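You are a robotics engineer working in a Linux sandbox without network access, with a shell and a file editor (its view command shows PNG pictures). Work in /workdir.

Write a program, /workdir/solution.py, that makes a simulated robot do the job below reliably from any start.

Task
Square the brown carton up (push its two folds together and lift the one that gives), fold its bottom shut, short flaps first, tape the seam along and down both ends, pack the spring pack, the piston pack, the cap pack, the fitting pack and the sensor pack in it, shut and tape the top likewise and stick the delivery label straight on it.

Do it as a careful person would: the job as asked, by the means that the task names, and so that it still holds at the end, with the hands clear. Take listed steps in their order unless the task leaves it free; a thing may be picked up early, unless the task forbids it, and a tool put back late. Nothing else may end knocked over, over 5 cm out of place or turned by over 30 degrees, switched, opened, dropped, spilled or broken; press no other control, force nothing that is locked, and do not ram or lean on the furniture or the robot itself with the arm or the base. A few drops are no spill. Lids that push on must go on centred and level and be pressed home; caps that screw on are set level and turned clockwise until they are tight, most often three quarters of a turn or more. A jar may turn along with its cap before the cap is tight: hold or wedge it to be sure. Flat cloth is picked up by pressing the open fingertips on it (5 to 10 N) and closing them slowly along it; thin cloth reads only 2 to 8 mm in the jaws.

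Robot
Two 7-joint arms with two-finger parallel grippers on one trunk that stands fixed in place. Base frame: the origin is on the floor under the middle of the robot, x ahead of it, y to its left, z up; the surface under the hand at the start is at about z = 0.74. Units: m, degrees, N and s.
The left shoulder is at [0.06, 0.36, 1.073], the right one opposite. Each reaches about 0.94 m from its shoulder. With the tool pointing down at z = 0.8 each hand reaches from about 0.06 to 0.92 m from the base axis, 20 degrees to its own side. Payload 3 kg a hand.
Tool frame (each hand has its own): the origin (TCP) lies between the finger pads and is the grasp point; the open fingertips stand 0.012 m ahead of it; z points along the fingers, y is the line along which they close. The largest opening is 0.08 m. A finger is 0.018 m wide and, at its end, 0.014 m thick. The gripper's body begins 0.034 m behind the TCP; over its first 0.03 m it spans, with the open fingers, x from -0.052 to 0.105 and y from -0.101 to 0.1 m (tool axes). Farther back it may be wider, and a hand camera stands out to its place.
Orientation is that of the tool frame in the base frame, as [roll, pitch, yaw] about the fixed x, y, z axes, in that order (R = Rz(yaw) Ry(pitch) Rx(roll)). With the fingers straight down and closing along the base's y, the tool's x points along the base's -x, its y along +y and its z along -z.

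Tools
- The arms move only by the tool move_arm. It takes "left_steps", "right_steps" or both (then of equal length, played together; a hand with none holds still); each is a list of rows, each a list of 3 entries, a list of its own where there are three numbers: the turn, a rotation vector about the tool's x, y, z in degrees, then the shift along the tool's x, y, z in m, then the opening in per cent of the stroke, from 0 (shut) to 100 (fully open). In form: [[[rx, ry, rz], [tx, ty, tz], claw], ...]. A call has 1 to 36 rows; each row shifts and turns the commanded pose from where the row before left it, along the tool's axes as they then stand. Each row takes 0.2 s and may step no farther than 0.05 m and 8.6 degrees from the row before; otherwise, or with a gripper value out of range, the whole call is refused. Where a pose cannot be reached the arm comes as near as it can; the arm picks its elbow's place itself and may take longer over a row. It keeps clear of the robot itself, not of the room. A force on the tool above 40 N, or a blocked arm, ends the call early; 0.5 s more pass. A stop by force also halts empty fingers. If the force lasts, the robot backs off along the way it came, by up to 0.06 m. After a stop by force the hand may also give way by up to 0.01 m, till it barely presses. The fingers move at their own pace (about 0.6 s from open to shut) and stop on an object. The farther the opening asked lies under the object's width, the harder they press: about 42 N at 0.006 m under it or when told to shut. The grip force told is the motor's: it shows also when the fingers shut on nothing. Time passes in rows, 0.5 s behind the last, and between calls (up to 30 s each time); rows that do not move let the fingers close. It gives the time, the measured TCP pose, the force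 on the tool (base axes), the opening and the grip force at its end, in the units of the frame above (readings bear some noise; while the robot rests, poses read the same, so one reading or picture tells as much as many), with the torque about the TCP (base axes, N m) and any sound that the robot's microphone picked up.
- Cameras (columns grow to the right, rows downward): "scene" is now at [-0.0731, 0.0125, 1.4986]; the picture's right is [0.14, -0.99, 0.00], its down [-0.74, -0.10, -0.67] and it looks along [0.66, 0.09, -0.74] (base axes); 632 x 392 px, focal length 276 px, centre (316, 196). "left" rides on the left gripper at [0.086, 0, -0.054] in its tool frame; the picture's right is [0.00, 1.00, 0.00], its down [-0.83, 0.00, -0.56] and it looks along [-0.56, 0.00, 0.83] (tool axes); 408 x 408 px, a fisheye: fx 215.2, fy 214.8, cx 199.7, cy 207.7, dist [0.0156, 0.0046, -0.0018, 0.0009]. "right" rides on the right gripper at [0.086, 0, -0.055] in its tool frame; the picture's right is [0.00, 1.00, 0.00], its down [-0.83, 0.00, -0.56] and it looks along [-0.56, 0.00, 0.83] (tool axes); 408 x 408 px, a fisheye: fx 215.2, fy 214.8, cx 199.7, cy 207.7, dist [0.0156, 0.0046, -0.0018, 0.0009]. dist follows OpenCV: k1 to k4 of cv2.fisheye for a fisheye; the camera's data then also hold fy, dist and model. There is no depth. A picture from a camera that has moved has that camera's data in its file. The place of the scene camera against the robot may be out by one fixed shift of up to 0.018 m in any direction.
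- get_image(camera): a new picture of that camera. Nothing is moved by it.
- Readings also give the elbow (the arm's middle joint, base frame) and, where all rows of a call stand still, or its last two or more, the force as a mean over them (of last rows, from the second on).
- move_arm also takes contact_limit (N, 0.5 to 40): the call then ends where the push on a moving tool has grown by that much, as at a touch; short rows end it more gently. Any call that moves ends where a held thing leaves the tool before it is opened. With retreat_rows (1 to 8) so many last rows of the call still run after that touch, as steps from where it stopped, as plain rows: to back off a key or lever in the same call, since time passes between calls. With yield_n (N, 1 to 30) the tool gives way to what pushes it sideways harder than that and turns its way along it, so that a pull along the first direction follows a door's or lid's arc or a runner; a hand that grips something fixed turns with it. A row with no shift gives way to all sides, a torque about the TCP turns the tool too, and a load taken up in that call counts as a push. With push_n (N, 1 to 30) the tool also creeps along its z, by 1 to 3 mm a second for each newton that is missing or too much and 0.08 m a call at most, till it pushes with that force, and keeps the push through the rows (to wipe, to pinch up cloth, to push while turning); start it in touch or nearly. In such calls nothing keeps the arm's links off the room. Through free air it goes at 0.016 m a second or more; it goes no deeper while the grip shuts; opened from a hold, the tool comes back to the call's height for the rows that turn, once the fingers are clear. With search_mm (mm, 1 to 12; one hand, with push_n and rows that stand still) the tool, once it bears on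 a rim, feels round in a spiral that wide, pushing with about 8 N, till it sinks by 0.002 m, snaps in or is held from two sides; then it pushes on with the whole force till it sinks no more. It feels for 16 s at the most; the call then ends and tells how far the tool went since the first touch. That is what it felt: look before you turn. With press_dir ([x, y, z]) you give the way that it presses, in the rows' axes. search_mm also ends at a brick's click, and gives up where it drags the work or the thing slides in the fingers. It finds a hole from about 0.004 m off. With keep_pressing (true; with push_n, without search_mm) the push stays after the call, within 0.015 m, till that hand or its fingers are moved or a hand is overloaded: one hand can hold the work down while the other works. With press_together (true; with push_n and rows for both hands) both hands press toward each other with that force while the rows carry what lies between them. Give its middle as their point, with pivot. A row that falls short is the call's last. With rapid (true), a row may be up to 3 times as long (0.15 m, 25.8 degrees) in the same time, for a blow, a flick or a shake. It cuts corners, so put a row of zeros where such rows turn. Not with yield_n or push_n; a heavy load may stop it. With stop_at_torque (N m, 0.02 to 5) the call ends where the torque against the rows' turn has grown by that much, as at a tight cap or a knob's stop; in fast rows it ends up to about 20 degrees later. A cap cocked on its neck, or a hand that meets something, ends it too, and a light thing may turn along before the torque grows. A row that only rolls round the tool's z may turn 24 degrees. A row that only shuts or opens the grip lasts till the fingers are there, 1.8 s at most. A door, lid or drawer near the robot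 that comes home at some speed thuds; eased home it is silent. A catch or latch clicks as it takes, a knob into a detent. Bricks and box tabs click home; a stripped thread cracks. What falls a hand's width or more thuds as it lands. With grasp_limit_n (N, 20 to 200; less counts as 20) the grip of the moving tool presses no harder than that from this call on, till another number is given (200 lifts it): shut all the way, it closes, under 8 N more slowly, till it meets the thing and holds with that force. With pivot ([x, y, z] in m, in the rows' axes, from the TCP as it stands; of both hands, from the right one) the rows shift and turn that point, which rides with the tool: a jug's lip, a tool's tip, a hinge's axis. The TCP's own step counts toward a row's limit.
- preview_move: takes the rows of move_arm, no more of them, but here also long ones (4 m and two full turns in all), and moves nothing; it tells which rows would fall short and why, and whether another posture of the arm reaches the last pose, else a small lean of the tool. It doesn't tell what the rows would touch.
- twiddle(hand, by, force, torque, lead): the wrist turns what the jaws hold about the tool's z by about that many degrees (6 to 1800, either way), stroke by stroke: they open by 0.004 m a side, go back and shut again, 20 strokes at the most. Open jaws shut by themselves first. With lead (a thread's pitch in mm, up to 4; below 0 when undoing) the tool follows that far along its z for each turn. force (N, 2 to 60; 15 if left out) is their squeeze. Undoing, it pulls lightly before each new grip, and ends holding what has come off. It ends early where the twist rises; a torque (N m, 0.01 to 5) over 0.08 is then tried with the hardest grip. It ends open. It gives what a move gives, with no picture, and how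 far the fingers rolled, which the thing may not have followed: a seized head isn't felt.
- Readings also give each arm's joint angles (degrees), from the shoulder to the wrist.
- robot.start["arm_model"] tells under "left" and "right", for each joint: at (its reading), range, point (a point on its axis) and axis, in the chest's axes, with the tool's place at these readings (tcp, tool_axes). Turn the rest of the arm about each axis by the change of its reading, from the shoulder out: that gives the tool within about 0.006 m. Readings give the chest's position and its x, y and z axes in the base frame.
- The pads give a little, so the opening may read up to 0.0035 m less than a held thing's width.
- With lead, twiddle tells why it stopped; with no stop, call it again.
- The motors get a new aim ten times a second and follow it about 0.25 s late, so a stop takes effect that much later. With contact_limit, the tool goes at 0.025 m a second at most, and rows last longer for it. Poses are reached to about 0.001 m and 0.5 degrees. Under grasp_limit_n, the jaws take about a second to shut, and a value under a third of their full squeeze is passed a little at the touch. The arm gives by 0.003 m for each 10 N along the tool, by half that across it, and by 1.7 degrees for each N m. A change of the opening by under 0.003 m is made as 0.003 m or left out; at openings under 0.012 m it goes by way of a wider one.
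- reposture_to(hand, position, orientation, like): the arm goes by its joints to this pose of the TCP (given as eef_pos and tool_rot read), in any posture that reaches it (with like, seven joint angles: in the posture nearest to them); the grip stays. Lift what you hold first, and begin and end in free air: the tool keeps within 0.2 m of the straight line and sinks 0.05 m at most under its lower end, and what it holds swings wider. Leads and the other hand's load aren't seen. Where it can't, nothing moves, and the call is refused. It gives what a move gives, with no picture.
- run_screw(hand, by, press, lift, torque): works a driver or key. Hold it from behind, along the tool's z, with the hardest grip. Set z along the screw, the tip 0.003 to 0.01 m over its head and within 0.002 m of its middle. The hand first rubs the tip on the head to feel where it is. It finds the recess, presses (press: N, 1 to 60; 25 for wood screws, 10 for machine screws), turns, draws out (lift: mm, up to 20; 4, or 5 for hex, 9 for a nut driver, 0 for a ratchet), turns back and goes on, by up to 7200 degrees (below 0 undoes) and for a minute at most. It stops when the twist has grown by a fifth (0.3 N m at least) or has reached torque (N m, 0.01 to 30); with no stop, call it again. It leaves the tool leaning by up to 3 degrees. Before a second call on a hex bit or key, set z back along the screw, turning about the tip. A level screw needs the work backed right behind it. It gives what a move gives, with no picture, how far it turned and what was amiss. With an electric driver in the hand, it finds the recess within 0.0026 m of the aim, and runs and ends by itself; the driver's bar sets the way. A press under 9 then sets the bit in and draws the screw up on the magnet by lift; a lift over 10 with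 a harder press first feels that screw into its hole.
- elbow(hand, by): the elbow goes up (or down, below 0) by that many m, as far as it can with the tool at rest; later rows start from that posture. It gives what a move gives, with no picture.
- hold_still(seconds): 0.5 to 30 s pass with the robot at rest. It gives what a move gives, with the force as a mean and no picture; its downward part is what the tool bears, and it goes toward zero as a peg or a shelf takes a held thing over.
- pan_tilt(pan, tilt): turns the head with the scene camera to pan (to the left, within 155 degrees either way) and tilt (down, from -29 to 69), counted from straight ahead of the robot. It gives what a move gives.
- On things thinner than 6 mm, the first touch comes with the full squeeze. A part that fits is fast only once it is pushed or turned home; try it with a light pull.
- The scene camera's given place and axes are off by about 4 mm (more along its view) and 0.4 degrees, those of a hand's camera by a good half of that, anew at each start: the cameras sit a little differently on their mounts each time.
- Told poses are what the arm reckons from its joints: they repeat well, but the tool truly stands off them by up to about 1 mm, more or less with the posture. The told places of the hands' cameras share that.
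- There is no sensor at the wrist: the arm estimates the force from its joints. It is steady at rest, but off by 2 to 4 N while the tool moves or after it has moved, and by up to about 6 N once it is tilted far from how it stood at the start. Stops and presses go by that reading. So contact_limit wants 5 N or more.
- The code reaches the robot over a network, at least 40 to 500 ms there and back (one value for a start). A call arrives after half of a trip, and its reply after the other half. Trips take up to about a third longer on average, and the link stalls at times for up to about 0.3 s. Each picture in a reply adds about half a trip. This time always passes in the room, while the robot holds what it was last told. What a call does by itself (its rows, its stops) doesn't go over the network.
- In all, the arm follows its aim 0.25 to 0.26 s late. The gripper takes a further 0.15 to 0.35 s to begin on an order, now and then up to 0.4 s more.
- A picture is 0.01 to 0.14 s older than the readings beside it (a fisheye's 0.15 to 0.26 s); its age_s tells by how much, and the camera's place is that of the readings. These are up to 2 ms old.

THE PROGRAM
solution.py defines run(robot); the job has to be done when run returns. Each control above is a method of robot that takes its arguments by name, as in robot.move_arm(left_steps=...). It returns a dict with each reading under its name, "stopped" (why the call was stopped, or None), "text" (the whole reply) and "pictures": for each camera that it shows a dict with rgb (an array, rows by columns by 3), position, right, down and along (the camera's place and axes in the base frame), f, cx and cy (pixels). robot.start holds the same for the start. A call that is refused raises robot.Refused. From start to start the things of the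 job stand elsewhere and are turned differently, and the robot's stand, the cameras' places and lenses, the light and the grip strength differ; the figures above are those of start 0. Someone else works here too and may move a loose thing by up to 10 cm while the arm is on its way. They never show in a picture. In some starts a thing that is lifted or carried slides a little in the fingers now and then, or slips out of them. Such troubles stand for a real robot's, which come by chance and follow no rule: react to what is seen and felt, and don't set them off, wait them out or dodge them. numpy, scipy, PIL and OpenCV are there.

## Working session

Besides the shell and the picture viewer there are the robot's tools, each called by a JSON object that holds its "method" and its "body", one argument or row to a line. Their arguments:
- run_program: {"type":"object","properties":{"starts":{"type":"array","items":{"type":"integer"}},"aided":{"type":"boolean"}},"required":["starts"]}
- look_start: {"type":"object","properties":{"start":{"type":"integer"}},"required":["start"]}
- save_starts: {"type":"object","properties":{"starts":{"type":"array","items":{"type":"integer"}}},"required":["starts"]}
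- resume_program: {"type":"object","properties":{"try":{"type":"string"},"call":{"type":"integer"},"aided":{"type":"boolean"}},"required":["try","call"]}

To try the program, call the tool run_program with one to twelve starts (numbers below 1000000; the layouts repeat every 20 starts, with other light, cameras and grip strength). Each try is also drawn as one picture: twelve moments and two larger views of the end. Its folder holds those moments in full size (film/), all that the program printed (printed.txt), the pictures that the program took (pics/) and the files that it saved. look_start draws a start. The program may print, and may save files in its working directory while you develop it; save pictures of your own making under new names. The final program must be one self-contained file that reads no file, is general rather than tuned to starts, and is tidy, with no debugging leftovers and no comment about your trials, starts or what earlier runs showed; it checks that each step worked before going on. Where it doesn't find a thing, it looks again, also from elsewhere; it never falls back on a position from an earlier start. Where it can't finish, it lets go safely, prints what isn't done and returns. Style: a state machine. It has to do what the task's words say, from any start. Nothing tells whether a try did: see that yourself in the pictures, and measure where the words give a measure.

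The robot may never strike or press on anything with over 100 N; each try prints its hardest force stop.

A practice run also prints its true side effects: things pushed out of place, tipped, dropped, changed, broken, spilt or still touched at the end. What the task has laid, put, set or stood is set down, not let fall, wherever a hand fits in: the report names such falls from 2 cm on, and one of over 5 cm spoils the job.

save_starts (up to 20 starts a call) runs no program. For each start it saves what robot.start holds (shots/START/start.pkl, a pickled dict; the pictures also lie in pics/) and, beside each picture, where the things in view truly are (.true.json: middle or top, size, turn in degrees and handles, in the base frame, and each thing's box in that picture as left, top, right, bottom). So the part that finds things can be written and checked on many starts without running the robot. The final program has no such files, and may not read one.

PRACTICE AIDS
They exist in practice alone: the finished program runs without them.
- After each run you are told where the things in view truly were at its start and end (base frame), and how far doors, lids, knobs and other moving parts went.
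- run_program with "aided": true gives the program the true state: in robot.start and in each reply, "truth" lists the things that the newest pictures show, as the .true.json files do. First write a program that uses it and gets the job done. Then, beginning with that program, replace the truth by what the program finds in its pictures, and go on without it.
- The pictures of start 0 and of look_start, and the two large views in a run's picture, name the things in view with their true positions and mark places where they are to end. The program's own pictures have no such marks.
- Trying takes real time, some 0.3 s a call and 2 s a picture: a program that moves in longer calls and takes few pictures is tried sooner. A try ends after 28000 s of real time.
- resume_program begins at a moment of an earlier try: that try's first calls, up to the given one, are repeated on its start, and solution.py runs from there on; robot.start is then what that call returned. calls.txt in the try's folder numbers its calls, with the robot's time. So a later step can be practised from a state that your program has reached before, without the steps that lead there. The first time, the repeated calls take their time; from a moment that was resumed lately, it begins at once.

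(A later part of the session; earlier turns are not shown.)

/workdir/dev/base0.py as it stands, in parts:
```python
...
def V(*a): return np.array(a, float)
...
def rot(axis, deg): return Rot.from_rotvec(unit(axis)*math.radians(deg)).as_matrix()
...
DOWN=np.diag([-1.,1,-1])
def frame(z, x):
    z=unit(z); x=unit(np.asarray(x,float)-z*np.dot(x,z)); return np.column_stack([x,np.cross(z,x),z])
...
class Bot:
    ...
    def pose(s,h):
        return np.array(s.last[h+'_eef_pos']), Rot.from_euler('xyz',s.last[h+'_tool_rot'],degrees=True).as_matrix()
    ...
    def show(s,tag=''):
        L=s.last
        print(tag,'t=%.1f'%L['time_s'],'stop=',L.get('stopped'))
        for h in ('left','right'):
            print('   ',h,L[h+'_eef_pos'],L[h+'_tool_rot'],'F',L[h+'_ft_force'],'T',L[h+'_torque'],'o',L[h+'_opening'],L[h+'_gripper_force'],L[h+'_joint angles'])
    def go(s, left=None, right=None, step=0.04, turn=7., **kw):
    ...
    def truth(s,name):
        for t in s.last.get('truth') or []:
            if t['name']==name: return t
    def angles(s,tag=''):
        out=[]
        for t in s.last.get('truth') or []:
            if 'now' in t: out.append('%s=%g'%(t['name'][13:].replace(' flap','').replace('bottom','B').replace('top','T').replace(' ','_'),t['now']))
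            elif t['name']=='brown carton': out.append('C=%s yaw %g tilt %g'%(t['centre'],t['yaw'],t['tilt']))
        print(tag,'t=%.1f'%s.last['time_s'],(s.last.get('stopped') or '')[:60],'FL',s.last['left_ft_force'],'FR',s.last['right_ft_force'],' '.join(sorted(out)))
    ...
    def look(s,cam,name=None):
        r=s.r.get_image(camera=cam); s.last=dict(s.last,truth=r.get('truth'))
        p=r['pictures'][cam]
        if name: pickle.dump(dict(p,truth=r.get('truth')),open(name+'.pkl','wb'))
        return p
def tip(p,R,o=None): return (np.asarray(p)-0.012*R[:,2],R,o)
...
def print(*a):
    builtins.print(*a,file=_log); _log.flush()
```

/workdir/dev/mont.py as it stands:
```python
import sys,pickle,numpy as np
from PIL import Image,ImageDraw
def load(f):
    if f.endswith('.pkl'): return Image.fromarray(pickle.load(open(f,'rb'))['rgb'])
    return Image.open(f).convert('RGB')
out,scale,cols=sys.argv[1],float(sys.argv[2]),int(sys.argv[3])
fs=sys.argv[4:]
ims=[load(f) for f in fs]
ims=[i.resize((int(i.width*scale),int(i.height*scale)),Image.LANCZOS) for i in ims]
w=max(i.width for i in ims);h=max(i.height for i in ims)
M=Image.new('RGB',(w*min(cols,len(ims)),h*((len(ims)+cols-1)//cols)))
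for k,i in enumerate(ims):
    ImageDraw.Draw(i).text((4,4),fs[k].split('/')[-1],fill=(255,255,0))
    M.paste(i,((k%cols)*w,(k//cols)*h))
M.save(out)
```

```bash
cd /workdir; R=$(./last); python3 dev/mont.py v/a.png 1.4 3 $R/s?.pkl; cat $R/log.txt | cut -c1-230
```

```text
above t=3.2  FL [1.8, 0.6, -0.1] FR [0.0, -1.4, 1.7] C=[0.536, -0.172, 0.742] yaw -85 tilt 0 back_B=0 back_T=0 back_wall=178 front_B=0 front_T=0 left_B=0 left_T=0 left_wall=2
press t=6.0 stopped in row 4 (right hand): the force on the tool changed FL [1.1, 0.3, -0.2] FR [-1.7, -1.8, 2.7] C=[0.537, -0.172, 0.742] yaw -85 tilt 0 back_B=0 back_T=0 back_wall=178 front_B=0 front_T=0 left_B=0 left_T=0 left_w
pressed t=6.8  FL [1.2, 0.3, -0.3] FR [-1.3, -2.2, 9.4] C=[0.537, -0.172, 0.742] yaw -85 tilt 0 back_B=0 back_T=0 back_wall=178 front_B=0 front_T=0 left_B=0 left_T=0 left_wall=2
drag t=8.0  FL [0.6, 0.2, -0.4] FR [-1.5, -2.6, 7.8] C=[0.554, -0.152, 0.742] yaw -85 tilt 0 back_B=0 back_T=0 back_wall=178 front_B=0.1 front_T=0.1 left_B=0 left_T=0 left_wall=2
 t=8.0 stop= None
    left [0.5181, 0.0279, 0.9522] [-179.8, 0.1, 94.9] F [0.6, 0.2, -0.4] T [0.12, 0.05, -0.15] o 0.0451 0.0 [16.6, 12.3, 19.7, 122.2, -5.4, 46.4, -45.4]
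    right [0.5619, -0.2304, 0.7653] [179.9, 0.0, 95.0] F [-1.5, -2.6, 7.8] T [-0.2, 0.1, -0.01] o 0.0454 0.4 [13.3, 29.4, 1.0, 131.6, -1.5, 18.9, 100.5]
above t=11.1  FL [1.4, 0.8, 0.1] FR [-0.1, 0.3, -0.2] C=[0.554, -0.152, 0.742] yaw -85 tilt 0 back_B=0 back_T=0 back_wall=178 front_T=0.1 left_B=0 left_T=0 left_wall=2
down t=12.9  FL [0.3, 2.5, 0.7] FR [1.6, -1.0, 0.8] C=[0.554, -0.152, 0.742] yaw -85 tilt 0 back_B=0 back_wall=178 front_B=0.1 front_T=0.1 left_B=0 left_T=0 left_wall=2
 t=12.9 stop= None
    left [0.5408, -0.0171, 0.7532] [-179.7, 0.1, 94.9] F [0.3, 2.5, 0.7] T [-0.14, 0.14, -0.18] o 0.0451 0.1 [24.4, 41.8, 13.1, 110.5, -17.2, 29.8, -35.7]
    right [0.5801, -0.4492, 0.7575] [179.7, 0.2, 94.7] F [1.6, -1.0, 0.8] T [-0.3, -0.05, 0.12] o 0.0451 0.0 [-4.4, 31.5, -4.4, 129.5, 6.7, 18.9, 70.8]
touch t=15.3 stopped in row 9 (right hand): the force on the tool changed FL [0.2, 1.1, -0.3] FR [1.0, -2.7, -0.6] C=[0.554, -0.144, 0.742] yaw -85 tilt 0 back_B=0 back_T=0 back_wall=178 front_B=0.1 left_B=0 left_T=0 left_wall=2
 t=15.3 stop= stopped in row 9 (right hand): the force on the tool changed by as much as was asked; the commanded pose now lies on the row's line, as far along as the tool got
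    left [0.5408, -0.0155, 0.7532] [-179.7, 0.1, 94.9] F [0.2, 1.1, -0.3] T [-0.14, 0.11, -0.22] o 0.0451 0.5 [24.3, 41.7, 13.1, 110.7, -17.2, 29.6, -35.9]
    right [0.5774, -0.4315, 0.7575] [179.7, 0.2, 94.8] F [1.0, -2.7, -0.6] T [0.15, 0.0, 0.08] o 0.0451 0.1 [-2.4, 31.0, -4.5, 130.5, 6.8, 18.4, 72.5]
squeeze t=16.1  FL [-0.3, 3.5, 1.6] FR [1.5, -5.4, 0.3] C=[0.555, -0.142, 0.742] yaw -85 tilt 0 back_B=0 back_T=0 back_wall=178 front_B=0.1 left_B=0 left_T=0 left_wall=2
lift 6 t=17.1  FL [-0.3, 4.1, 1.4] FR [1.2, -4.5, -1.9] C=[0.555, -0.142, 0.744] yaw -85 tilt 1 back_B=0 back_T=0 back_wall=178 front_B=0.1 left_B=0 left_T=0 left_wall=2
lift 14 t=18.5  FL [-0.4, 1.8, -0.4] FR [2.7, -2.3, -0.3] C=[0.555, -0.144, 0.742] yaw -85 tilt 0 back_B=0 back_T=0 back_wall=178 front_B=0.1 left_B=0 left_T=0 left_wall=2
lift 30 t=20.7  FL [-0.4, 1.8, -0.4] FR [1.2, -1.1, -0.4] C=[0.555, -0.144, 0.742] yaw -85 tilt 0 back_B=0 back_wall=178 front_B=0.1 front_T=0.1 left_B=0 left_T=0 left_wall=2
lift 50 t=23.4  FL [0.5, 0.7, 0.5] FR [-0.2, -0.7, 0.2] C=[0.555, -0.144, 0.742] yaw -85 tilt 0 back_B=0 back_T=0 back_wall=178 front_B=0.1 front_T=0.1 left_B=0 left_T=0 left_wall=2
lift 70 t=26.1  FL [-0.3, 1.9, 11.7] FR [2.0, -1.1, 0.7] C=[0.555, -0.145, 0.742] yaw -85 tilt 0 back_B=0 back_T=0 back_wall=178 front_B=0.1 front_T=0.1 left_B=0 left_T=0 left_wall=2
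lift 80 t=27.7  FL [-2.3, 1.0, 26.9] FR [-0.1, -1.0, 1.7] C=[0.555, -0.145, 0.742] yaw -85 tilt 0 back_B=0 back_T=0 back_wall=178 front_B=0.1 front_T=0.1 left_B=0 left_T=0 left_wall=2
lift 90 t=29.4  FL [0.4, -6.3, 24.2] FR [1.0, -1.5, 0.1] C=[0.555, -0.145, 0.742] yaw -85 tilt 0 back_B=0 back_T=0 back_wall=178 front_B=0.1 front_T=0.1 left_B=0 left_T=0 left_wall=2
 t=29.4 stop= None
    left [0.5422, -0.0136, 0.7905] [179.7, 38.4, 95.5] F [0.4, -6.3, 24.2] T [2.2, 0.4, 0.21] o 0.0451 0.0 [-17.2, 53.6, 47.2, 125.5, -12.7, -1.3, -60.5]
    right [0.5637, -0.2747, 0.9174] [180.0, 0.0, 95.0] F [1.0, -1.5, 0.1] T [0.06, 0.02, 0.2] o 0.0451 0.0 [12.0, 7.3, -2.4, 134.7, 0.5, 38.1, 94.2]
back 2 t=30.4  FL [0.1, -5.3, 24.5] FR [2.4, -0.1, -1.3] C=[0.555, -0.145, 0.742] yaw -85 tilt 0 back_B=0 back_T=0 back_wall=178 front_B=0.1 front_T=0.1 left_B=0 left_T=0 left_wall=2
back 5 t=31.2  FL [-0.3, -5.6, 24.5] FR [0.1, -0.6, 0.4] C=[0.555, -0.145, 0.742] yaw -85 tilt 0 back_B=0 back_T=0 back_wall=178 front_B=0.1 front_T=0.1 left_B=0 left_T=0 left_wall=2
back 10 t=32.2  FL [-1.1, -5.2, 24.9] FR [0.8, 0.7, -1.7] C=[0.555, -0.145, 0.742] yaw -85 tilt 0 back_B=0 back_T=0 back_wall=178 front_B=0.1 front_T=0.1 left_B=0 left_T=0 left_wall=2
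back 15 t=33.2  FL [-0.7, -6.6, 24.2] FR [-0.7, 1.3, 1.2] C=[0.555, -0.145, 0.742] yaw -85 tilt 0 back_B=0 back_wall=178 front_B=0.1 front_T=0.1 left_B=0 left_T=0 left_wall=2
real 50.59847354888916
```

```bash
cd /workdir/dev && cat > ex2.py <<'EOF'
def yawR(deg): return rot(Z,deg)@DOWN
def move_pack(b,p,yaw,w,q,yaw2):
    R=yawR(yaw); p=V(*p,0.757); q=V(*q,0.758)
    b.go(left=[(p+0.12*Z,R,0.08),(p+0.04*Z,R),(p+0.02*Z,R),(p,R)])
    b.go(left=(p,R,0.0),grasp_limit_n=25); b.show('grip')
    R2=yawR(yaw2)
    b.go(left=[(p+0.09*Z,R),(q+0.09*Z,R2),(q+0.02*Z,R2),(q+0.01*Z,R2),(q,R2)])
    b.go(left=(q,R2,0.08)); b.go(left=(q+0.12*Z,R2))
def run(robot):
    b=Bot(robot); t0=time.time()
    move_pack(b,(0.543,0.091),63,0.05,(0.58,0.36),0)
    c=V(0.536,-0.172,0.74); a=V(math.cos(math.radians(-85)),math.sin(math.radians(-85)),0); bb=np.cross(Z,a)
    RR=frame(-Z,-a)
    b.go(left=tip(c-a*0.2+0.2*Z,RR,0.045),right=tip(c+a*0.08+0.1*Z,RR,0.045)); b.look('scene'); b.angles('above')
    b.go(right=tip(c+a*0.08+0.018*Z,RR)); b.go(right=tip(c+a*0.08+0.0*Z,RR),step=0.003,contact_limit=6); b.angles('press')
    p=b.pose('right')[0]-0.003*Z
    b.go(right=(p,RR)); b.angles('pressed'); 
    b.go(right=(p-0.02*a+0.07*bb,RR),step=0.01); b.angles('drag'); b.show()
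    b.go(right=(p-0.02*a+0.07*bb+0.1*Z,RR))
    t=b.truth('brown carton'); c=V(*t['centre'][:2],0.74)
    L=c-a*(0.12+0.006); H=c+0.12*a
    def left(t):
        tl=np.clip(t-40,0,42); s=np.clip((t-55)/35,0,1)*0.035
        R=rot(bb,tl)@RR
        if R[:,2]@a<0: R=rot(bb,-tl)@RR
        r=math.radians(t)
        e=L+0.0015*Z+0.018*math.sin(math.radians(tl))*Z*(1-s/0.035)+s*(a*math.cos(r)+Z*math.sin(r))
        return (e-R@V(-0.009,0,0.012),R)
    b.go(left=(left(0)[0]+0.12*Z,RR),right=tip(H+a*0.178+0.12*Z,RR,0.045)); b.angles('above')
    b.go(left=left(0),right=tip(H+a*0.178+0.003*Z,RR),step=0.02); b.angles('down'); b.show()
    b.go(right=tip(H+a*0.15+0.003*Z,RR),step=0.003,contact_limit=7); b.angles('touch'); b.show()
    p0=b.pose('right')[0]
    def at(t,d): 
        t=math.radians(t-2); return (p0-d*a+a*0.16*(math.cos(t)-1)+Z*0.16*math.sin(t),RR)
    for t,d in ((2,0.004),(4,0.006),(6,0.008),(7,0.01),(8,0.012),(10,0.012),(14,0.012)):
        b.go(right=at(t,d)); b.angles('squeeze %g %g'%(t,d))
        if b.truth('brown carton left wall')['now']>8: break
    b.look('scene','s0')
    for t0_,t1 in ((14,30),(30,50),(50,70),(70,80),(80,90)):
        ts=np.arange(t0_+2,t1+1,2)
        b.go(right=[at(t,0.008) for t in ts],left=[left(t) for t in ts]); b.angles('lift %d'%t1)
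    b.look('scene','s1'); b.show()
    p=b.pose('right')[0]
    b.go(right=(p+a*0.02,RR)); b.angles('back 2')
    b.go(right=(p+a*0.05-0.01*Z,RR)); b.angles('back 5')
    b.go(right=(p+a*0.1-0.03*Z,RR)); b.angles('back 10')
    b.go(right=(p+a*0.15-0.08*Z,RR)); b.angles('back 15')
    b.look('scene','s2')
    print('real',time.time()-t0)
EOF
cat base0.py ex2.py > ../solution.py
```

```text
(no output)
```

{"method": "run_program", "body": {
  "starts": [13],
  "aided": true
}}

```text
start 13: the program ran to its end; ended at 49 s after 34 calls; force stops 0; side effects: sp carton left is still touched; picture: runs/007_start13/film.png
truly, at the start (base frame, m): brown carton middle [0.536, -0.172, 0.742], turned -85.0 degrees; spring pack middle [0.488, 0.286, 0.756], turned 34.0 degrees; brown carton inside top [0.492, -0.176, 0.823], turned -85.0 degrees; piston pack middle [0.543, 0.091, 0.755], turned 63.0 degrees; cap pack middle [0.629, 0.245, 0.761], turned 54.0 degrees; fitting pack middle [0.634, 0.141, 0.755], turned 30.0 degrees; sensor pack middle [0.735, 0.003, 0.758], turned -82.0 degrees; delivery label middle [0.75, 0.157, 0.815], turned -95.0 degrees; brown carton left wall middle [0.532, -0.132, 0.748], turned to 2.0 degrees (shut 90.0, open 0.0); brown carton left bottom flap middle [0.445, -0.141, 0.748], turned to 0.0 degrees (shut 90.0, open 0.0); brown carton front bottom flap middle [0.445, -0.181, 0.742], turned to 0.0 degrees (shut 90.0, open 0.0); brown carton left top flap middle [0.62, -0.124, 0.748], turned to 0.0 degrees (shut 90.0, open 0.0); brown carton back wall middle [0.552, -0.331, 0.751], turned to 178.0 degrees (shut 90.0, open 0.0); brown carton back bottom flap middle [0.461, -0.34, 0.751], turned to 0.0 degrees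 (shut 90.0, open 0.0); brown carton front top flap middle [0.627, -0.163, 0.742], turned to 0.0 degrees (shut 90.0, open 0.0); label feeder middle [0.775, 0.155, 0.777], turned -95.0 degrees
truly, at the end (base frame, m): brown carton middle [0.589, -0.139, 0.757], turned -85.0 degrees; spring pack middle [0.488, 0.286, 0.756], turned 34.0 degrees; brown carton inside top [0.546, -0.154, 0.838], turned -85.0 degrees; piston pack middle [0.58, 0.36, 0.755], turned 0.0 degrees; cap pack middle [0.629, 0.245, 0.761], turned 54.0 degrees; fitting pack middle [0.634, 0.141, 0.755], turned 30.0 degrees; sensor pack middle [0.735, 0.003, 0.758], turned -82.0 degrees; delivery label middle [0.75, 0.157, 0.815], turned -95.0 degrees; brown carton left wall middle [0.585, -0.092, 0.81], turned to 32.4 degrees (shut 90.0, open 0.0); brown carton left bottom flap middle [0.498, -0.1, 0.81], turned to 0.0 degrees (shut 90.0, open 0.0); brown carton left top flap middle [0.672, -0.084, 0.81], turned to 0.0 degrees (shut 90.0, open 0.0); brown carton back wall middle [0.603, -0.284, 0.829], turned to 147.6 degrees (shut 90.0, open 0.0); brown carton right bottom flap middle [0.52, -0.339, 0.776], turned to -0.0 degrees (shut 90.0, open 0.0); red tape gun middle [0.644, -0.528, 0.769], turned 5.0 degrees; brown carton back bottom flap middle [0.512, -0.292, 0.829], turned to 0.0 degrees (shut 90.0, open 0.0); brown carton back top flap middle [0.694, -0.275, 0.829], turned to 0.0 degrees (shut 90.0, open 0.0)
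truly, parts that move: brown carton left wall turns from 90 (shut) to 0 (open) degrees: 2 at the start, 2 to 98.8 on the way, 32.4 at the end; brown carton left bottom flap turns from 90 (shut) to 0 (open) degrees: 0 at the start, 0 to 0 on the way, 0 at the end; brown carton front bottom flap turns from 90 (shut) to 0 (open) degrees: 0 at the start, 0 to 0.1 on the way, 0.1 at the end; brown carton left top flap turns from 90 (shut) to 0 (open) degrees: 0 at the start, 0 to 0 on the way, 0 at the end; brown carton back wall turns from 90 (shut) to 0 (open) degrees: 178 at the start, 81.2 to 178 on the way, 147.6 at the end; brown carton back bottom flap turns from 90 (shut) to 0 (open) degrees: 0 at the start, 0 to 0 on the way, 0 at the end; brown carton front top flap turns from 90 (shut) to 0 (open) degrees: 0 at the start, 0 to 0.1 on the way, 0.1 at the end; brown carton back top flap turns from 90 (shut) to 0 (open) degrees: 0 at the start, 0 to 0 on the way, 0 at the end
```

```bash
cd /workdir; R=$(./last); python3 dev/mont.py v/a.png 1 3 $R/s?.pkl; cat $R/log.txt | cut -c1-200 | tail -32
```

```text
 t=20.8 stop= None
    left [0.5177, 0.028, 0.9527] [179.8, -0.2, 95.2] F [1.1, 0.9, -0.1] T [-0.01, 0.05, -0.32] o 0.0448 0.1 [1.4, 14.0, 35.4, 122.2, -11.4, 46.8, -40.9]
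    right [0.6114, -0.226, 0.7652] [-180.0, 0.0, 94.9] F [-2.4, -2.6, 7.8] T [-0.08, -0.04, 0.18] o 0.0448 0.0 [12.8, 34.2, 0.8, 121.4, -1.0, 24.3, 99.5]
above t=23.8  FL [0.8, 0.7, 1.4] FR [0.4, 0.2, 0.4] C=[0.587, -0.15, 0.742] yaw -84 tilt 0 back_B=0 back_T=0 back_wall=178 front_T=0.1 left_B=0 left_T=0 left_wall=2
down t=25.6  FL [1.9, 0.7, 0.3] FR [1.1, -2.3, 0.0] C=[0.587, -0.15, 0.742] yaw -84 tilt 0 back_B=0 back_wall=178 front_B=0.1 front_T=0.1 left_B=0 left_T=0 left_wall=2
 t=25.6 stop= None
    left [0.5751, -0.0141, 0.7532] [179.9, -0.2, 95.1] F [1.9, 0.7, 0.3] T [0.02, 0.36, -0.37] o 0.0448 0.0 [14.5, 46.9, 22.0, 103.6, -28.8, 35.2, -30.7]
    right [0.6133, -0.447, 0.7554] [179.9, -0.1, 94.9] F [1.1, -2.3, 0.0] T [0.15, 0.06, 0.15] o 0.0451 0.1 [-5.8, 34.9, -2.7, 122.5, 4.4, 22.6, 73.0]
touch t=28.2 stopped in row 10 (right hand): the force on the tool change FL [0.4, 1.2, -0.3] FR [1.5, -1.4, 0.2] C=[0.588, -0.139, 0.742] yaw -85 tilt 0 back_B=0 back_wall=178 front_B=0.1 front_T=0.1
 t=28.2 stop= stopped in row 10 (right hand): the force on the tool changed by as much as was asked; the commanded pose now lies on the row's line, as far along as the tool got
    left [0.5761, -0.0112, 0.7536] [179.8, -0.4, 95.4] F [0.4, 1.2, -0.3] T [-0.02, 0.3, -0.13] o 0.0448 0.1 [14.4, 46.7, 21.8, 103.8, -28.8, 35.2, -30.6]
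    right [0.6108, -0.4274, 0.7554] [-180.0, -0.1, 95.1] F [1.5, -1.4, 0.2] T [-0.09, 0.11, 0.06] o 0.0451 0.1 [-3.7, 34.4, -2.8, 123.6, 4.4, 22.1, 74.8]
squeeze 2 0.004 t=29.0  FL [-0.3, 4.8, 0.5] FR [2.1, -5.7, 1.6] C=[0.588, -0.137, 0.742] yaw -85 tilt 0 back_B=0 back_wall=178 front_B=0.1 front_T=0.1 left_B=0 left_T=0 left_wall=2
squeeze 4 0.006 t=29.9  FL [-1.0, 6.6, 1.0] FR [0.7, -7.2, -0.3] C=[0.588, -0.136, 0.743] yaw -85 tilt 1 back_B=0 back_wall=178 front_B=0.1 front_T=0.1 left_B=0 left_T=0 left_wall=2
squeeze 6 0.008 t=30.7  FL [-1.0, 8.6, 1.9] FR [1.8, -8.3, -0.5] C=[0.588, -0.136, 0.745] yaw -85 tilt 1 back_B=0 back_wall=178 front_B=0.1 front_T=0.1 left_B=0 left_T=0 left_wall=2
squeeze 7 0.01 t=31.5  FL [-0.7, 12.0, 2.0] FR [1.9, -12.4, -1.1] C=[0.588, -0.135, 0.744] yaw -85 tilt 1 back_B=0 back_wall=177.9 front_B=0.1 front_T=0.1 left_B=0 left_T=0 left_wall=2.2
squeeze 8 0.012 t=32.3  FL [-1.1, 12.8, 1.1] FR [1.4, -14.2, -1.8] C=[0.588, -0.134, 0.742] yaw -85 tilt 0 back_B=0 back_wall=174.4 front_B=0.1 front_T=0.1 left_B=0 left_T=0 left_wall=5.7
squeeze 10 0.012 t=33.1  FL [-1.2, 13.5, 1.3] FR [1.3, -12.8, -0.7] C=[0.589, -0.133, 0.742] yaw -85 tilt 0 back_B=0 back_wall=172.4 front_B=0.1 front_T=0.1 left_B=0 left_T=0 left_wall=7.6
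squeeze 14 0.012 t=34.0  FL [-1.5, 14.3, 1.5] FR [0.9, -14.0, -0.4] C=[0.588, -0.133, 0.742] yaw -85 tilt 0 back_B=0 back_wall=168.3 front_B=0.1 front_T=0.1 left_B=0 left_T=0 left_wall=11.7
lift 30 t=36.5  FL [-0.5, 11.3, 0.5] FR [0.4, -11.8, 2.4] C=[0.589, -0.136, 0.742] yaw -85 tilt 0 back_B=0 back_wall=152 front_B=0.1 left_B=0 left_T=0 left_wall=28 right_B=-0
lift 50 t=39.1  FL [1.7, 8.5, -2.3] FR [2.0, -7.8, 4.1] C=[0.589, -0.137, 0.744] yaw -85 tilt 1 back_B=0 back_T=0 back_wall=129.9 front_B=0.1 left_B=0 left_T=0 left_wall=50.1 right_B=-0
lift 70 t=41.7  FL [0.1, 7.1, 0.4] FR [1.8, -5.3, 7.7] C=[0.589, -0.141, 0.752] yaw -85 tilt 5 back_B=0 back_T=0 back_wall=103.8 front_B=0.1 left_B=0 left_T=0 left_wall=76.2 right_B=-0
lift 80 t=43.5  FL [1.2, 4.4, -0.6] FR [1.6, -2.4, 3.6] C=[0.589, -0.142, 0.756] yaw -84 tilt 7 back_B=0 back_T=0 back_wall=91.1 front_B=0.1 left_B=0 left_T=0 left_wall=88.9 right_B=-0
lift 90 t=45.1  FL [-0.3, 2.6, -1.3] FR [1.6, -1.9, 2.3] C=[0.589, -0.139, 0.759] yaw -85 tilt 8 back_B=0 back_T=0 back_wall=81.2 front_B=0.1 left_B=0 left_T=0 left_wall=98.8 right_B=-0
 t=45.1 stop= None
    left [0.5756, -0.0057, 0.779] [179.7, 41.4, 95.3] F [-0.3, 2.6, -1.3] T [0.17, 0.23, -0.23] o 0.0448 0.1 [-22.1, 62.1, 48.9, 119.0, -26.2, 2.2, -55.3]
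    right [0.5977, -0.2653, 0.9158] [179.9, 0.2, 95.0] F [1.6, -1.9, 2.3] T [-0.09, 0.22, 0.08] o 0.0451 0.1 [11.2, 12.3, -1.2, 127.8, 0.0, 39.8, 94.9]
back 2 t=46.1  FL [1.5, 2.2, -0.4] FR [0.4, -1.8, -0.5] C=[0.589, -0.139, 0.759] yaw -85 tilt 8 back_B=0 back_T=0 back_wall=88.4 left_B=0 left_T=0 left_wall=91.6 right_B=-0 right_wall=91.6
back 5 t=46.9  FL [1.1, 3.8, 0.0] FR [-0.9, -1.0, 6.0] C=[0.59, -0.138, 0.758] yaw -85 tilt 8 back_B=0 back_T=0 back_wall=99.9 left_B=0 left_T=0 left_wall=80.1 right_B=-0 right_wall=80.1
back 10 t=47.9  FL [1.1, 2.8, 0.7] FR [-0.2, -1.6, -1.5] C=[0.589, -0.139, 0.758] yaw -85 tilt 8 back_B=0 back_T=0 back_wall=120.1 left_B=0 left_T=0 left_wall=59.9 right_B=-0 right_wall=59.9
back 15 t=48.9  FL [1.0, 2.5, 0.8] FR [1.0, 0.4, 0.3] C=[0.589, -0.139, 0.757] yaw -85 tilt 7 back_B=0 back_wall=147.6 left_B=0 left_T=0 left_wall=32.4 right_B=-0 right_wall=32.4
real 89.99101042747498
```

```bash
cd /workdir
cd dev && cat > ex2.py <<'EOF'
def yawR(deg): return rot(Z,deg)@DOWN
def move_pack(b,p,yaw,w,q,yaw2):
    R=yawR(yaw); p=V(*p,0.757); q=V(*q,0.758)
    b.go(left=[(p+0.12*Z,R,0.08),(p+0.04*Z,R),(p+0.02*Z,R),(p,R)])
    b.go(left=(p,R,0.0),grasp_limit_n=25)
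    R2=yawR(yaw2)
    b.go(left=[(p+0.09*Z,R),(q+0.09*Z,R2),(q+0.02*Z,R2),(q+0.01*Z,R2),(q,R2)])
    b.go(left=(q,R2,0.08)); b.go(left=(q+0.12*Z,R2))
a=V(math.cos(math.radians(-85)),math.sin(math.radians(-85)),0); bb=np.cross(Z,a)
RR=frame(-Z,-a)
def sd(t): return math.sin(math.radians(t))
def cd(t): return math.cos(math.radians(t))
def nest(c,t,da=0,dz=0,o=0.04):
    ph=np.interp(t,[10,50],[15,35])
    corner=c+a*(0.12+0.16*cd(t)+0.0035*sd(t))+Z*(0.007+0.16*sd(t))
    l1=o/cd(ph) if t<90-ph else o*cd(ph)+o*sd(ph)*cd(t)/sd(t)
    R=frame(-Z*cd(ph)-a*sd(ph),-bb)
    E1=corner-a*(l1+da)-dz*Z
    return (E1-R@V(0,o/2,0.012),R,o)
def left(c,t):
    e=c-a*(0.12+0.001+0.0035*sd(t)+max(0,0.043-0.055*cd(t)/max(sd(t),0.01)))+0.0015*Z
    return (e-RR@V(-0.009,0,0.012),RR,0.045)
def up(w,d): return (w[0]+d,)+tuple(w[1:])
EOF
cat > ex3.py <<'EOF'
def run(robot):
    b=Bot(robot); t0=time.time()
    move_pack(b,(0.543,0.091),63,0.05,(0.58,0.36),0)
    c=V(0.536,-0.172,0.74)
    b.go(left=tip(c-a*0.25+0.2*Z,RR,0.045),right=tip(c+a*0.08+0.1*Z,yawR(5),0.07)); b.look('scene')
    b.go(right=tip(c+a*0.08+0.018*Z,yawR(5))); b.go(right=tip(c+a*0.08+0.0*Z,yawR(5)),step=0.003,contact_limit=6)
    p=b.pose('right')[0]-0.004*Z
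    b.go(right=(p,None)); b.angles('pressed'); 
    b.go(right=(p-0.04*a+0.03*bb,None),step=0.01); b.angles('drag')
    b.go(right=(p-0.04*a+0.03*bb+0.1*Z,None))
    t=b.truth('brown carton'); c=V(*t['centre'][:2],0.74); print(c)
    b.go(left=up(left(c,2),0.12*Z-0.005*a),right=up(nest(c,2,-0.006,-0.003),0.1*Z))
    b.go(left=up(left(c,2),-0.005*a),right=nest(c,2,-0.006,-0.003),step=0.02); b.angles('down')
    for t,d,dz in ((2,0.0,-0.003),(2,0.004,-0.003),(4,0.006,-0.002),(6,0.008,0),(7,0.01,0),(8,0.012,0),(10,0.012,0),(14,0.012,0)):
        b.go(right=nest(c,t,d,dz),left=left(c,2)); b.angles('squeeze %g %g'%(t,d))
    b.look('scene','s0')
    for t0_,t1 in ((14,30),(30,50),(50,70),(70,80),(80,90)):
        ts=np.arange(t0_+2,t1+1,2)
        b.go(right=[nest(c,t,np.interp(t,[14,50],[0.01,0.002]),np.interp(t,[50,80],[0,0.004])) for t in ts],left=[left(c,t) for t in ts]); b.angles('lift %d'%t1)
    b.look('scene','s1'); b.show()
    b.go(left=up(left(c,90),-0.03*a)); b.angles('left off')
    b.go(left=up(left(c,90),-0.15*a+0.2*Z)); b.angles('left away')
    b.look('scene','s2')
    for t0_,t1 in ((90,110),(110,130),(130,150),(150,130),(130,110),(110,90),(90,70),(70,50)):
        ts=np.linspace(t0_,t1,6)[1:]
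        b.go(right=[nest(c,t,0.0,0.004 if t1>t0_ else -0.0) for t in ts]); b.angles('bend %d'%t1)
    b.look('scene','s3')
    print('real',time.time()-t0)
EOF
cat base0.py ex2.py ex3.py > ../solution.py
```

```text
(no output)
```

{"method": "run_program", "body": {
  "starts": [13],
  "aided": true
}}

```text
start 13: the program ran to its end; ended at 55 s after 41 calls; force stops 16, the hardest at 54 N; side effects: none; picture: runs/008_start13/film.png
truly, at the start (base frame, m): brown carton middle [0.536, -0.172, 0.742], turned -85.0 degrees; spring pack middle [0.488, 0.286, 0.756], turned 34.0 degrees; brown carton inside top [0.492, -0.176, 0.823], turned -85.0 degrees; piston pack middle [0.543, 0.091, 0.755], turned 63.0 degrees; cap pack middle [0.629, 0.245, 0.761], turned 54.0 degrees; fitting pack middle [0.634, 0.141, 0.755], turned 30.0 degrees; sensor pack middle [0.735, 0.003, 0.758], turned -82.0 degrees; delivery label middle [0.75, 0.157, 0.815], turned -95.0 degrees; brown carton left wall middle [0.532, -0.132, 0.748], turned to 2.0 degrees (shut 90.0, open 0.0); brown carton left bottom flap middle [0.445, -0.141, 0.748], turned to 0.0 degrees (shut 90.0, open 0.0); brown carton front bottom flap middle [0.445, -0.181, 0.742], turned to 0.0 degrees (shut 90.0, open 0.0); brown carton left top flap middle [0.62, -0.124, 0.748], turned to 0.0 degrees (shut 90.0, open 0.0); brown carton back wall middle [0.552, -0.331, 0.751], turned to 178.0 degrees (shut 90.0, open 0.0); brown carton back bottom flap middle [0.461, -0.34, 0.751], turned to 0.0 degrees (shut 90.0, open 0.0); brown carton front top flap middle [0.627, -0.163, 0.742], turned to 0.0 degrees (shut 90.0, open 0.0); label feeder middle [0.775, 0.155, 0.777], turned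 -95.0 degrees
truly, at the end (base frame, m): brown carton middle [0.567, -0.143, 0.742], turned -88.0 degrees; spring pack middle [0.488, 0.286, 0.756], turned 34.0 degrees; brown carton inside top [0.522, -0.145, 0.823], turned -88.0 degrees; piston pack middle [0.555, 0.088, 0.755], turned 98.0 degrees; cap pack middle [0.629, 0.245, 0.761], turned 54.0 degrees; fitting pack middle [0.634, 0.141, 0.755], turned 30.0 degrees; sensor pack middle [0.735, 0.003, 0.758], turned -82.0 degrees; delivery label middle [0.75, 0.157, 0.815], turned -95.0 degrees; brown carton back wall middle [0.573, -0.303, 0.751], turned to 178.0 degrees (shut 90.0, open 0.0); brown carton back top flap middle [0.665, -0.299, 0.751], turned to 0.0 degrees (shut 90.0, open 0.0); brown carton back bottom flap middle [0.482, -0.307, 0.751], turned to 0.0 degrees (shut 90.0, open 0.0); red tape gun middle [0.644, -0.528, 0.769], turned 5.0 degrees; brown carton front top flap middle [0.658, -0.14, 0.742], turned to 0.0 degrees (shut 90.0, open 0.0); brown carton front bottom flap middle [0.476, -0.147, 0.742], turned to 0.1 degrees (shut 90.0, open 0.0); brown carton left wall middle [0.565, -0.103, 0.748], turned to 2.0 degrees (shut 90.0, open 0.0); brown carton left top flap middle [0.653, -0.1, 0.748], turned to 0.0 degrees (shut 90.0, open 0.0)
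truly, parts that move: brown carton left wall turns from 90 (shut) to 0 (open) degrees: 2 at the start, 2 to 2 on the way, 2 at the end; brown carton left bottom flap turns from 90 (shut) to 0 (open) degrees: 0 at the start, 0 to 0 on the way, 0 at the end; brown carton front bottom flap turns from 90 (shut) to 0 (open) degrees: 0 at the start, 0 to 0.1 on the way, 0.1 at the end; brown carton left top flap turns from 90 (shut) to 0 (open) degrees: 0 at the start, 0 to 0 on the way, 0 at the end; brown carton back wall turns from 90 (shut) to 0 (open) degrees: 178 at the start, 178 to 178 on the way, 178 at the end; brown carton back bottom flap turns from 90 (shut) to 0 (open) degrees: 0 at the start, 0 to 0 on the way, 0 at the end; brown carton front top flap turns from 90 (shut) to 0 (open) degrees: 0 at the start, 0 to 0 on the way, 0 at the end; brown carton back top flap turns from 90 (shut) to 0 (open) degrees: 0 at the start, 0 to 0 on the way, 0 at the end
```

```bash
cd /workdir; R=$(./last); python3 dev/mont.py v/a.png 1.2 2 $R/s?.pkl; cat $R/log.txt | sed -E 's/(back|front|left|right)_[BT]=-?0(\.1)? ?//g; s/(back|right)_wall=[0-9.]+//g' | cut -c1-200 | tail -32
```

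```text
pressed t=18.2  FL [1.5, 1.4, -0.2] FR [-1.5, -1.0, 9.2] C=[0.536, -0.172, 0.742] yaw -85 tilt 0  left_wall=2
drag t=20.1  FL [1.4, 1.2, 1.0] FR [-0.7, -5.7, 10.4] C=[0.563, -0.137, 0.742] yaw -85 tilt 0  left_wall=2
[ 0.563 -0.137  0.74 ]
down t=24.7 stopped in row 6 (left hand): the force on the tool passed i FL [1.3, 2.3, 4.1] FR [2.5, -1.4, -1.4] C=[0.563, -0.137, 0.742] yaw -86 tilt 0  left_wall=2
squeeze 2 0 t=25.7 stopped in row 1 (left hand): the force on the tool passed i FL [0.9, 1.8, 3.4] FR [1.1, -0.6, -0.7] C=[0.565, -0.143, 0.742] yaw -87 tilt 0  left_wall=2
squeeze 2 0.004 t=26.7 stopped in row 1 (left hand): the force on the tool passed i FL [1.1, 0.7, 0.6] FR [1.9, -0.6, 0.0] C=[0.567, -0.143, 0.745] yaw -88 tilt 2  left_wall=2
squeeze 4 0.006 t=27.7 stopped in row 1 (left hand): the force on the tool passed i FL [-0.6, 0.4, 3.2] FR [-0.7, 0.0, 2.1] C=[0.566, -0.144, 0.746] yaw -87 tilt 2  left_wall=2
squeeze 6 0.008 t=28.8 stopped in row 1 (left hand): the force on the tool passed i FL [-0.4, 1.5, 5.5] FR [0.5, -1.8, -1.5] C=[0.567, -0.143, 0.745] yaw -87 tilt 2  left_wall=2
squeeze 7 0.01 t=29.8 stopped in row 1 (left hand): the force on the tool passed i FL [-1.5, 1.6, 5.5] FR [0.3, -0.1, 0.6] C=[0.567, -0.144, 0.744] yaw -87 tilt 1  left_wall=2
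squeeze 8 0.012 t=30.8 stopped in row 1 (left hand): the force on the tool passed i FL [0.8, 0.8, 3.4] FR [1.0, -0.2, 0.0] C=[0.567, -0.143, 0.742] yaw -88 tilt 0  left_wall=2
squeeze 10 0.012 t=31.8 stopped in row 1 (left hand): the force on the tool passed i FL [-1.7, -0.2, 5.6] FR [1.0, 0.2, -0.3] C=[0.567, -0.143, 0.742] yaw -88 tilt 0  left_wall=2
squeeze 14 0.012 t=32.8 stopped in row 1 (left hand): the force on the tool passed i FL [-0.6, 0.3, 6.5] FR [0.1, -0.7, 1.3] C=[0.567, -0.143, 0.742] yaw -88 tilt 0  left_wall=2
lift 30 t=33.9 stopped in row 2 (left hand): the force on the tool passed i FL [-0.1, -0.1, 4.4] FR [-0.2, 0.7, -0.9] C=[0.567, -0.143, 0.742] yaw -88 tilt 0  left_wall=2
lift 50 t=35.1 stopped in row 3 (left hand): the force on the tool passed i FL [0.1, 0.1, 5.8] FR [2.3, -0.5, 0.0] C=[0.567, -0.143, 0.742] yaw -88 tilt 0  left_wall=2
lift 70 t=36.4 stopped in row 3 (left hand): the force on the tool passed i FL [0.9, 1.4, 4.7] FR [0.4, -1.8, -0.9] C=[0.567, -0.143, 0.742] yaw -88 tilt 0  left_wall=2
lift 80 t=37.5 stopped in row 3 (left hand): the force on the tool passed i FL [0.5, -0.1, 4.9] FR [-0.3, 0.3, 0.9] C=[0.567, -0.143, 0.742] yaw -88 tilt 0  left_wall=2
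lift 90 t=38.6 stopped in row 3 (left hand): the force on the tool passed i FL [0.4, 2.6, 8.1] FR [1.3, 1.6, -1.1] C=[0.567, -0.143, 0.742] yaw -88 tilt 0  left_wall=2
 t=38.6 stop= stopped in row 3 (left hand): the force on the tool passed its limit at 45 N (the readings are from after the stop); the commanded pose is now the measured one
    left [0.558, 0.0163, 0.7811] [177.0, 1.3, 94.8] F [0.4, 2.6, 8.1] T [0.0, 0.04, -0.16] o 0.0448 0.0 [13.6, 38.1, 20.0, 114.8, -27.9, 28.4, -31.3]
    right [0.5751, -0.2763, 0.8958] [145.3, 0.0, -175.1] F [1.3, 1.6, -1.1] T [-0.33, -0.09, 0.44] o 0.04 0.0 [-17.7, 15.3, 18.9, 129.5, 42.4, 47.4, -36.7]
left off t=39.9 stopped in row 2 (left hand): the force on the tool passed i FL [1.9, 1.9, 0.3] FR [0.0, 0.6, 0.0] C=[0.567, -0.143, 0.742] yaw -88 tilt 0  left_wall=2
left away t=41.7  FL [0.4, 1.3, -0.9] FR [0.7, -1.2, -0.9] C=[0.567, -0.143, 0.742] yaw -88 tilt 0  left_wall=2
bend 110 t=43.6  FL [1.8, -0.1, -1.1] FR [1.6, -1.1, 1.0] C=[0.567, -0.143, 0.742] yaw -88 tilt 0  left_wall=2
bend 130 t=45.2  FL [0.5, -0.2, -0.3] FR [2.0, -1.6, 1.5] C=[0.567, -0.143, 0.742] yaw -88 tilt 0  left_wall=2
bend 150 t=46.9  FL [1.2, 1.0, -0.1] FR [0.4, 0.6, 0.6] C=[0.567, -0.143, 0.742] yaw -88 tilt 0  left_wall=2
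bend 130 t=48.5  FL [1.2, 1.0, -0.1] FR [1.0, 1.3, -0.5] C=[0.567, -0.143, 0.742] yaw -88 tilt 0  left_wall=2
bend 110 t=50.1  FL [1.1, 1.0, -0.1] FR [1.9, -2.0, -0.1] C=[0.567, -0.143, 0.742] yaw -88 tilt 0  left_wall=2
bend 90 t=51.8  FL [0.7, 1.2, 0.2] FR [1.6, 1.2, -0.3] C=[0.567, -0.143, 0.742] yaw -88 tilt 0  left_wall=2
bend 70 t=53.4  FL [0.6, 1.1, 0.2] FR [0.1, -0.3, -1.1] C=[0.567, -0.143, 0.742] yaw -88 tilt 0  left_wall=2
bend 50 t=55.0  FL [0.6, 1.0, 0.2] FR [1.2, -1.3, -0.6] C=[0.567, -0.143, 0.742] yaw -88 tilt 0  left_wall=2
real 85.78419661521912
```

View /workdir/v/a.png

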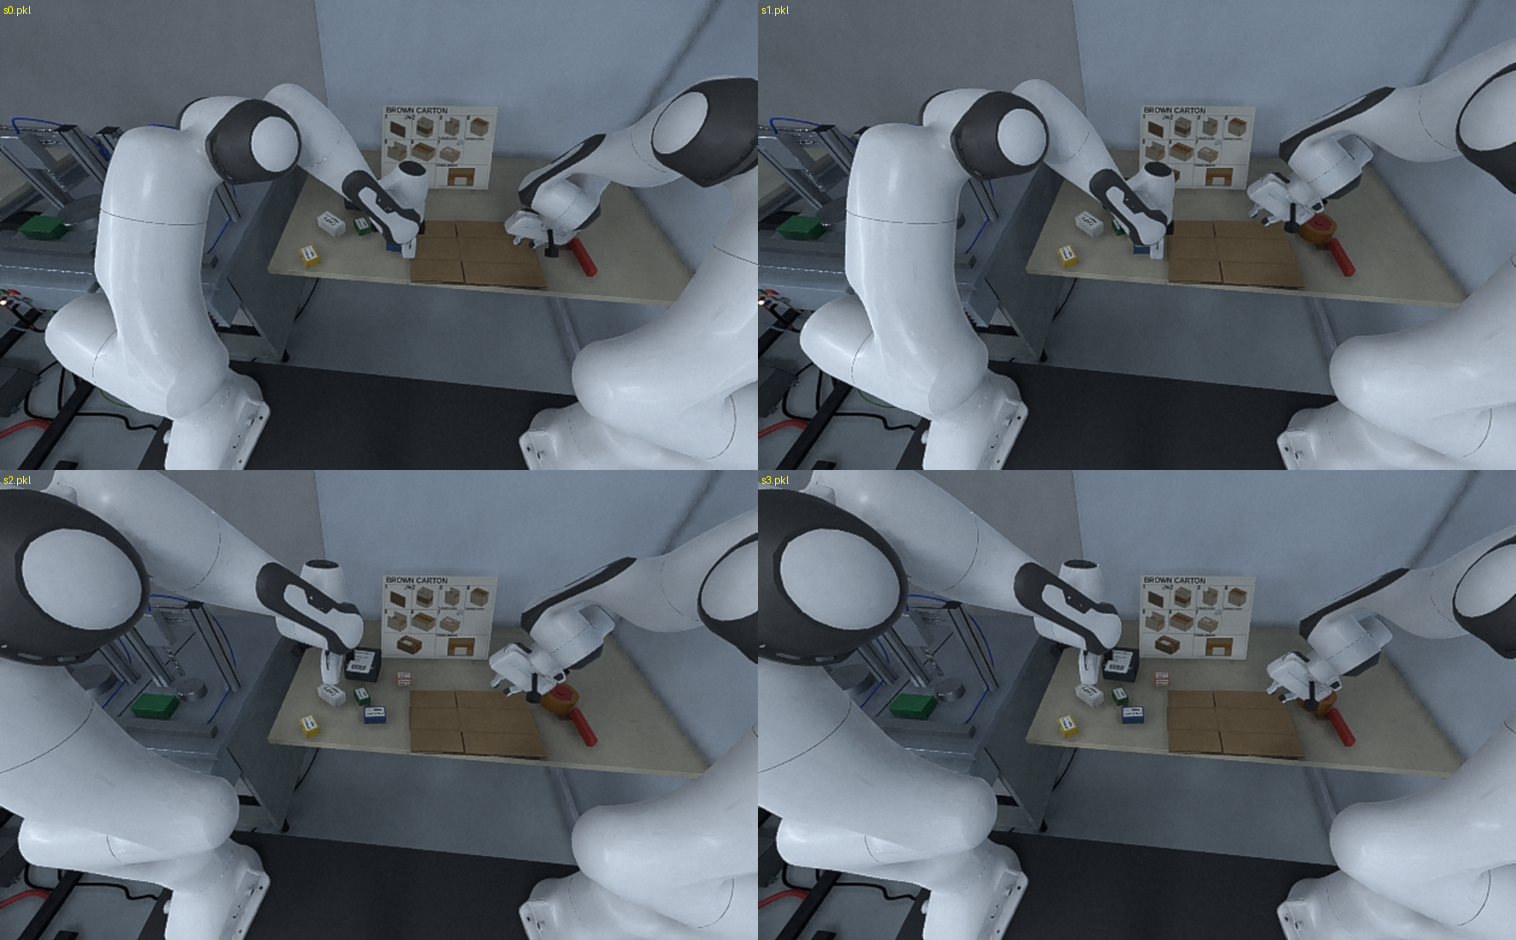

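```bash
cd /workdir; R=$(./last); ls $R/film; head -12 $R/calls.txt; head -8 runs/007_start13/calls.txt; python3 -c "
from PIL import Image
im=Image.open('$R/film.png'); print(im.size)"
```

```text
00_0s.png
01_9s.png
02_15s.png
03_20s.png
04_26s.png
05_31s.png
06_39s.png
07_39s.png
08_42s.png
09_49s.png
10_55s.png
11_55s.png
1 3.6 s move_arm
2 4.9 s move_arm
3 8.8 s move_arm
4 10.2 s move_arm
5 11.4 s move_arm
6 14.6 s move_arm
7 14.8 s get_image
8 16.0 s move_arm
9 17.4 s move_arm
10 18.2 s move_arm
11 20.1 s move_arm
12 21.3 s move_arm
1 3.4 s move_arm
2 5.3 s move_arm
3 9.2 s move_arm
4 10.4 s move_arm
5 11.6 s move_arm
6 14.8 s move_arm
7 14.9 s get_image
8 16.2 s move_arm
(1280, 1000)
```

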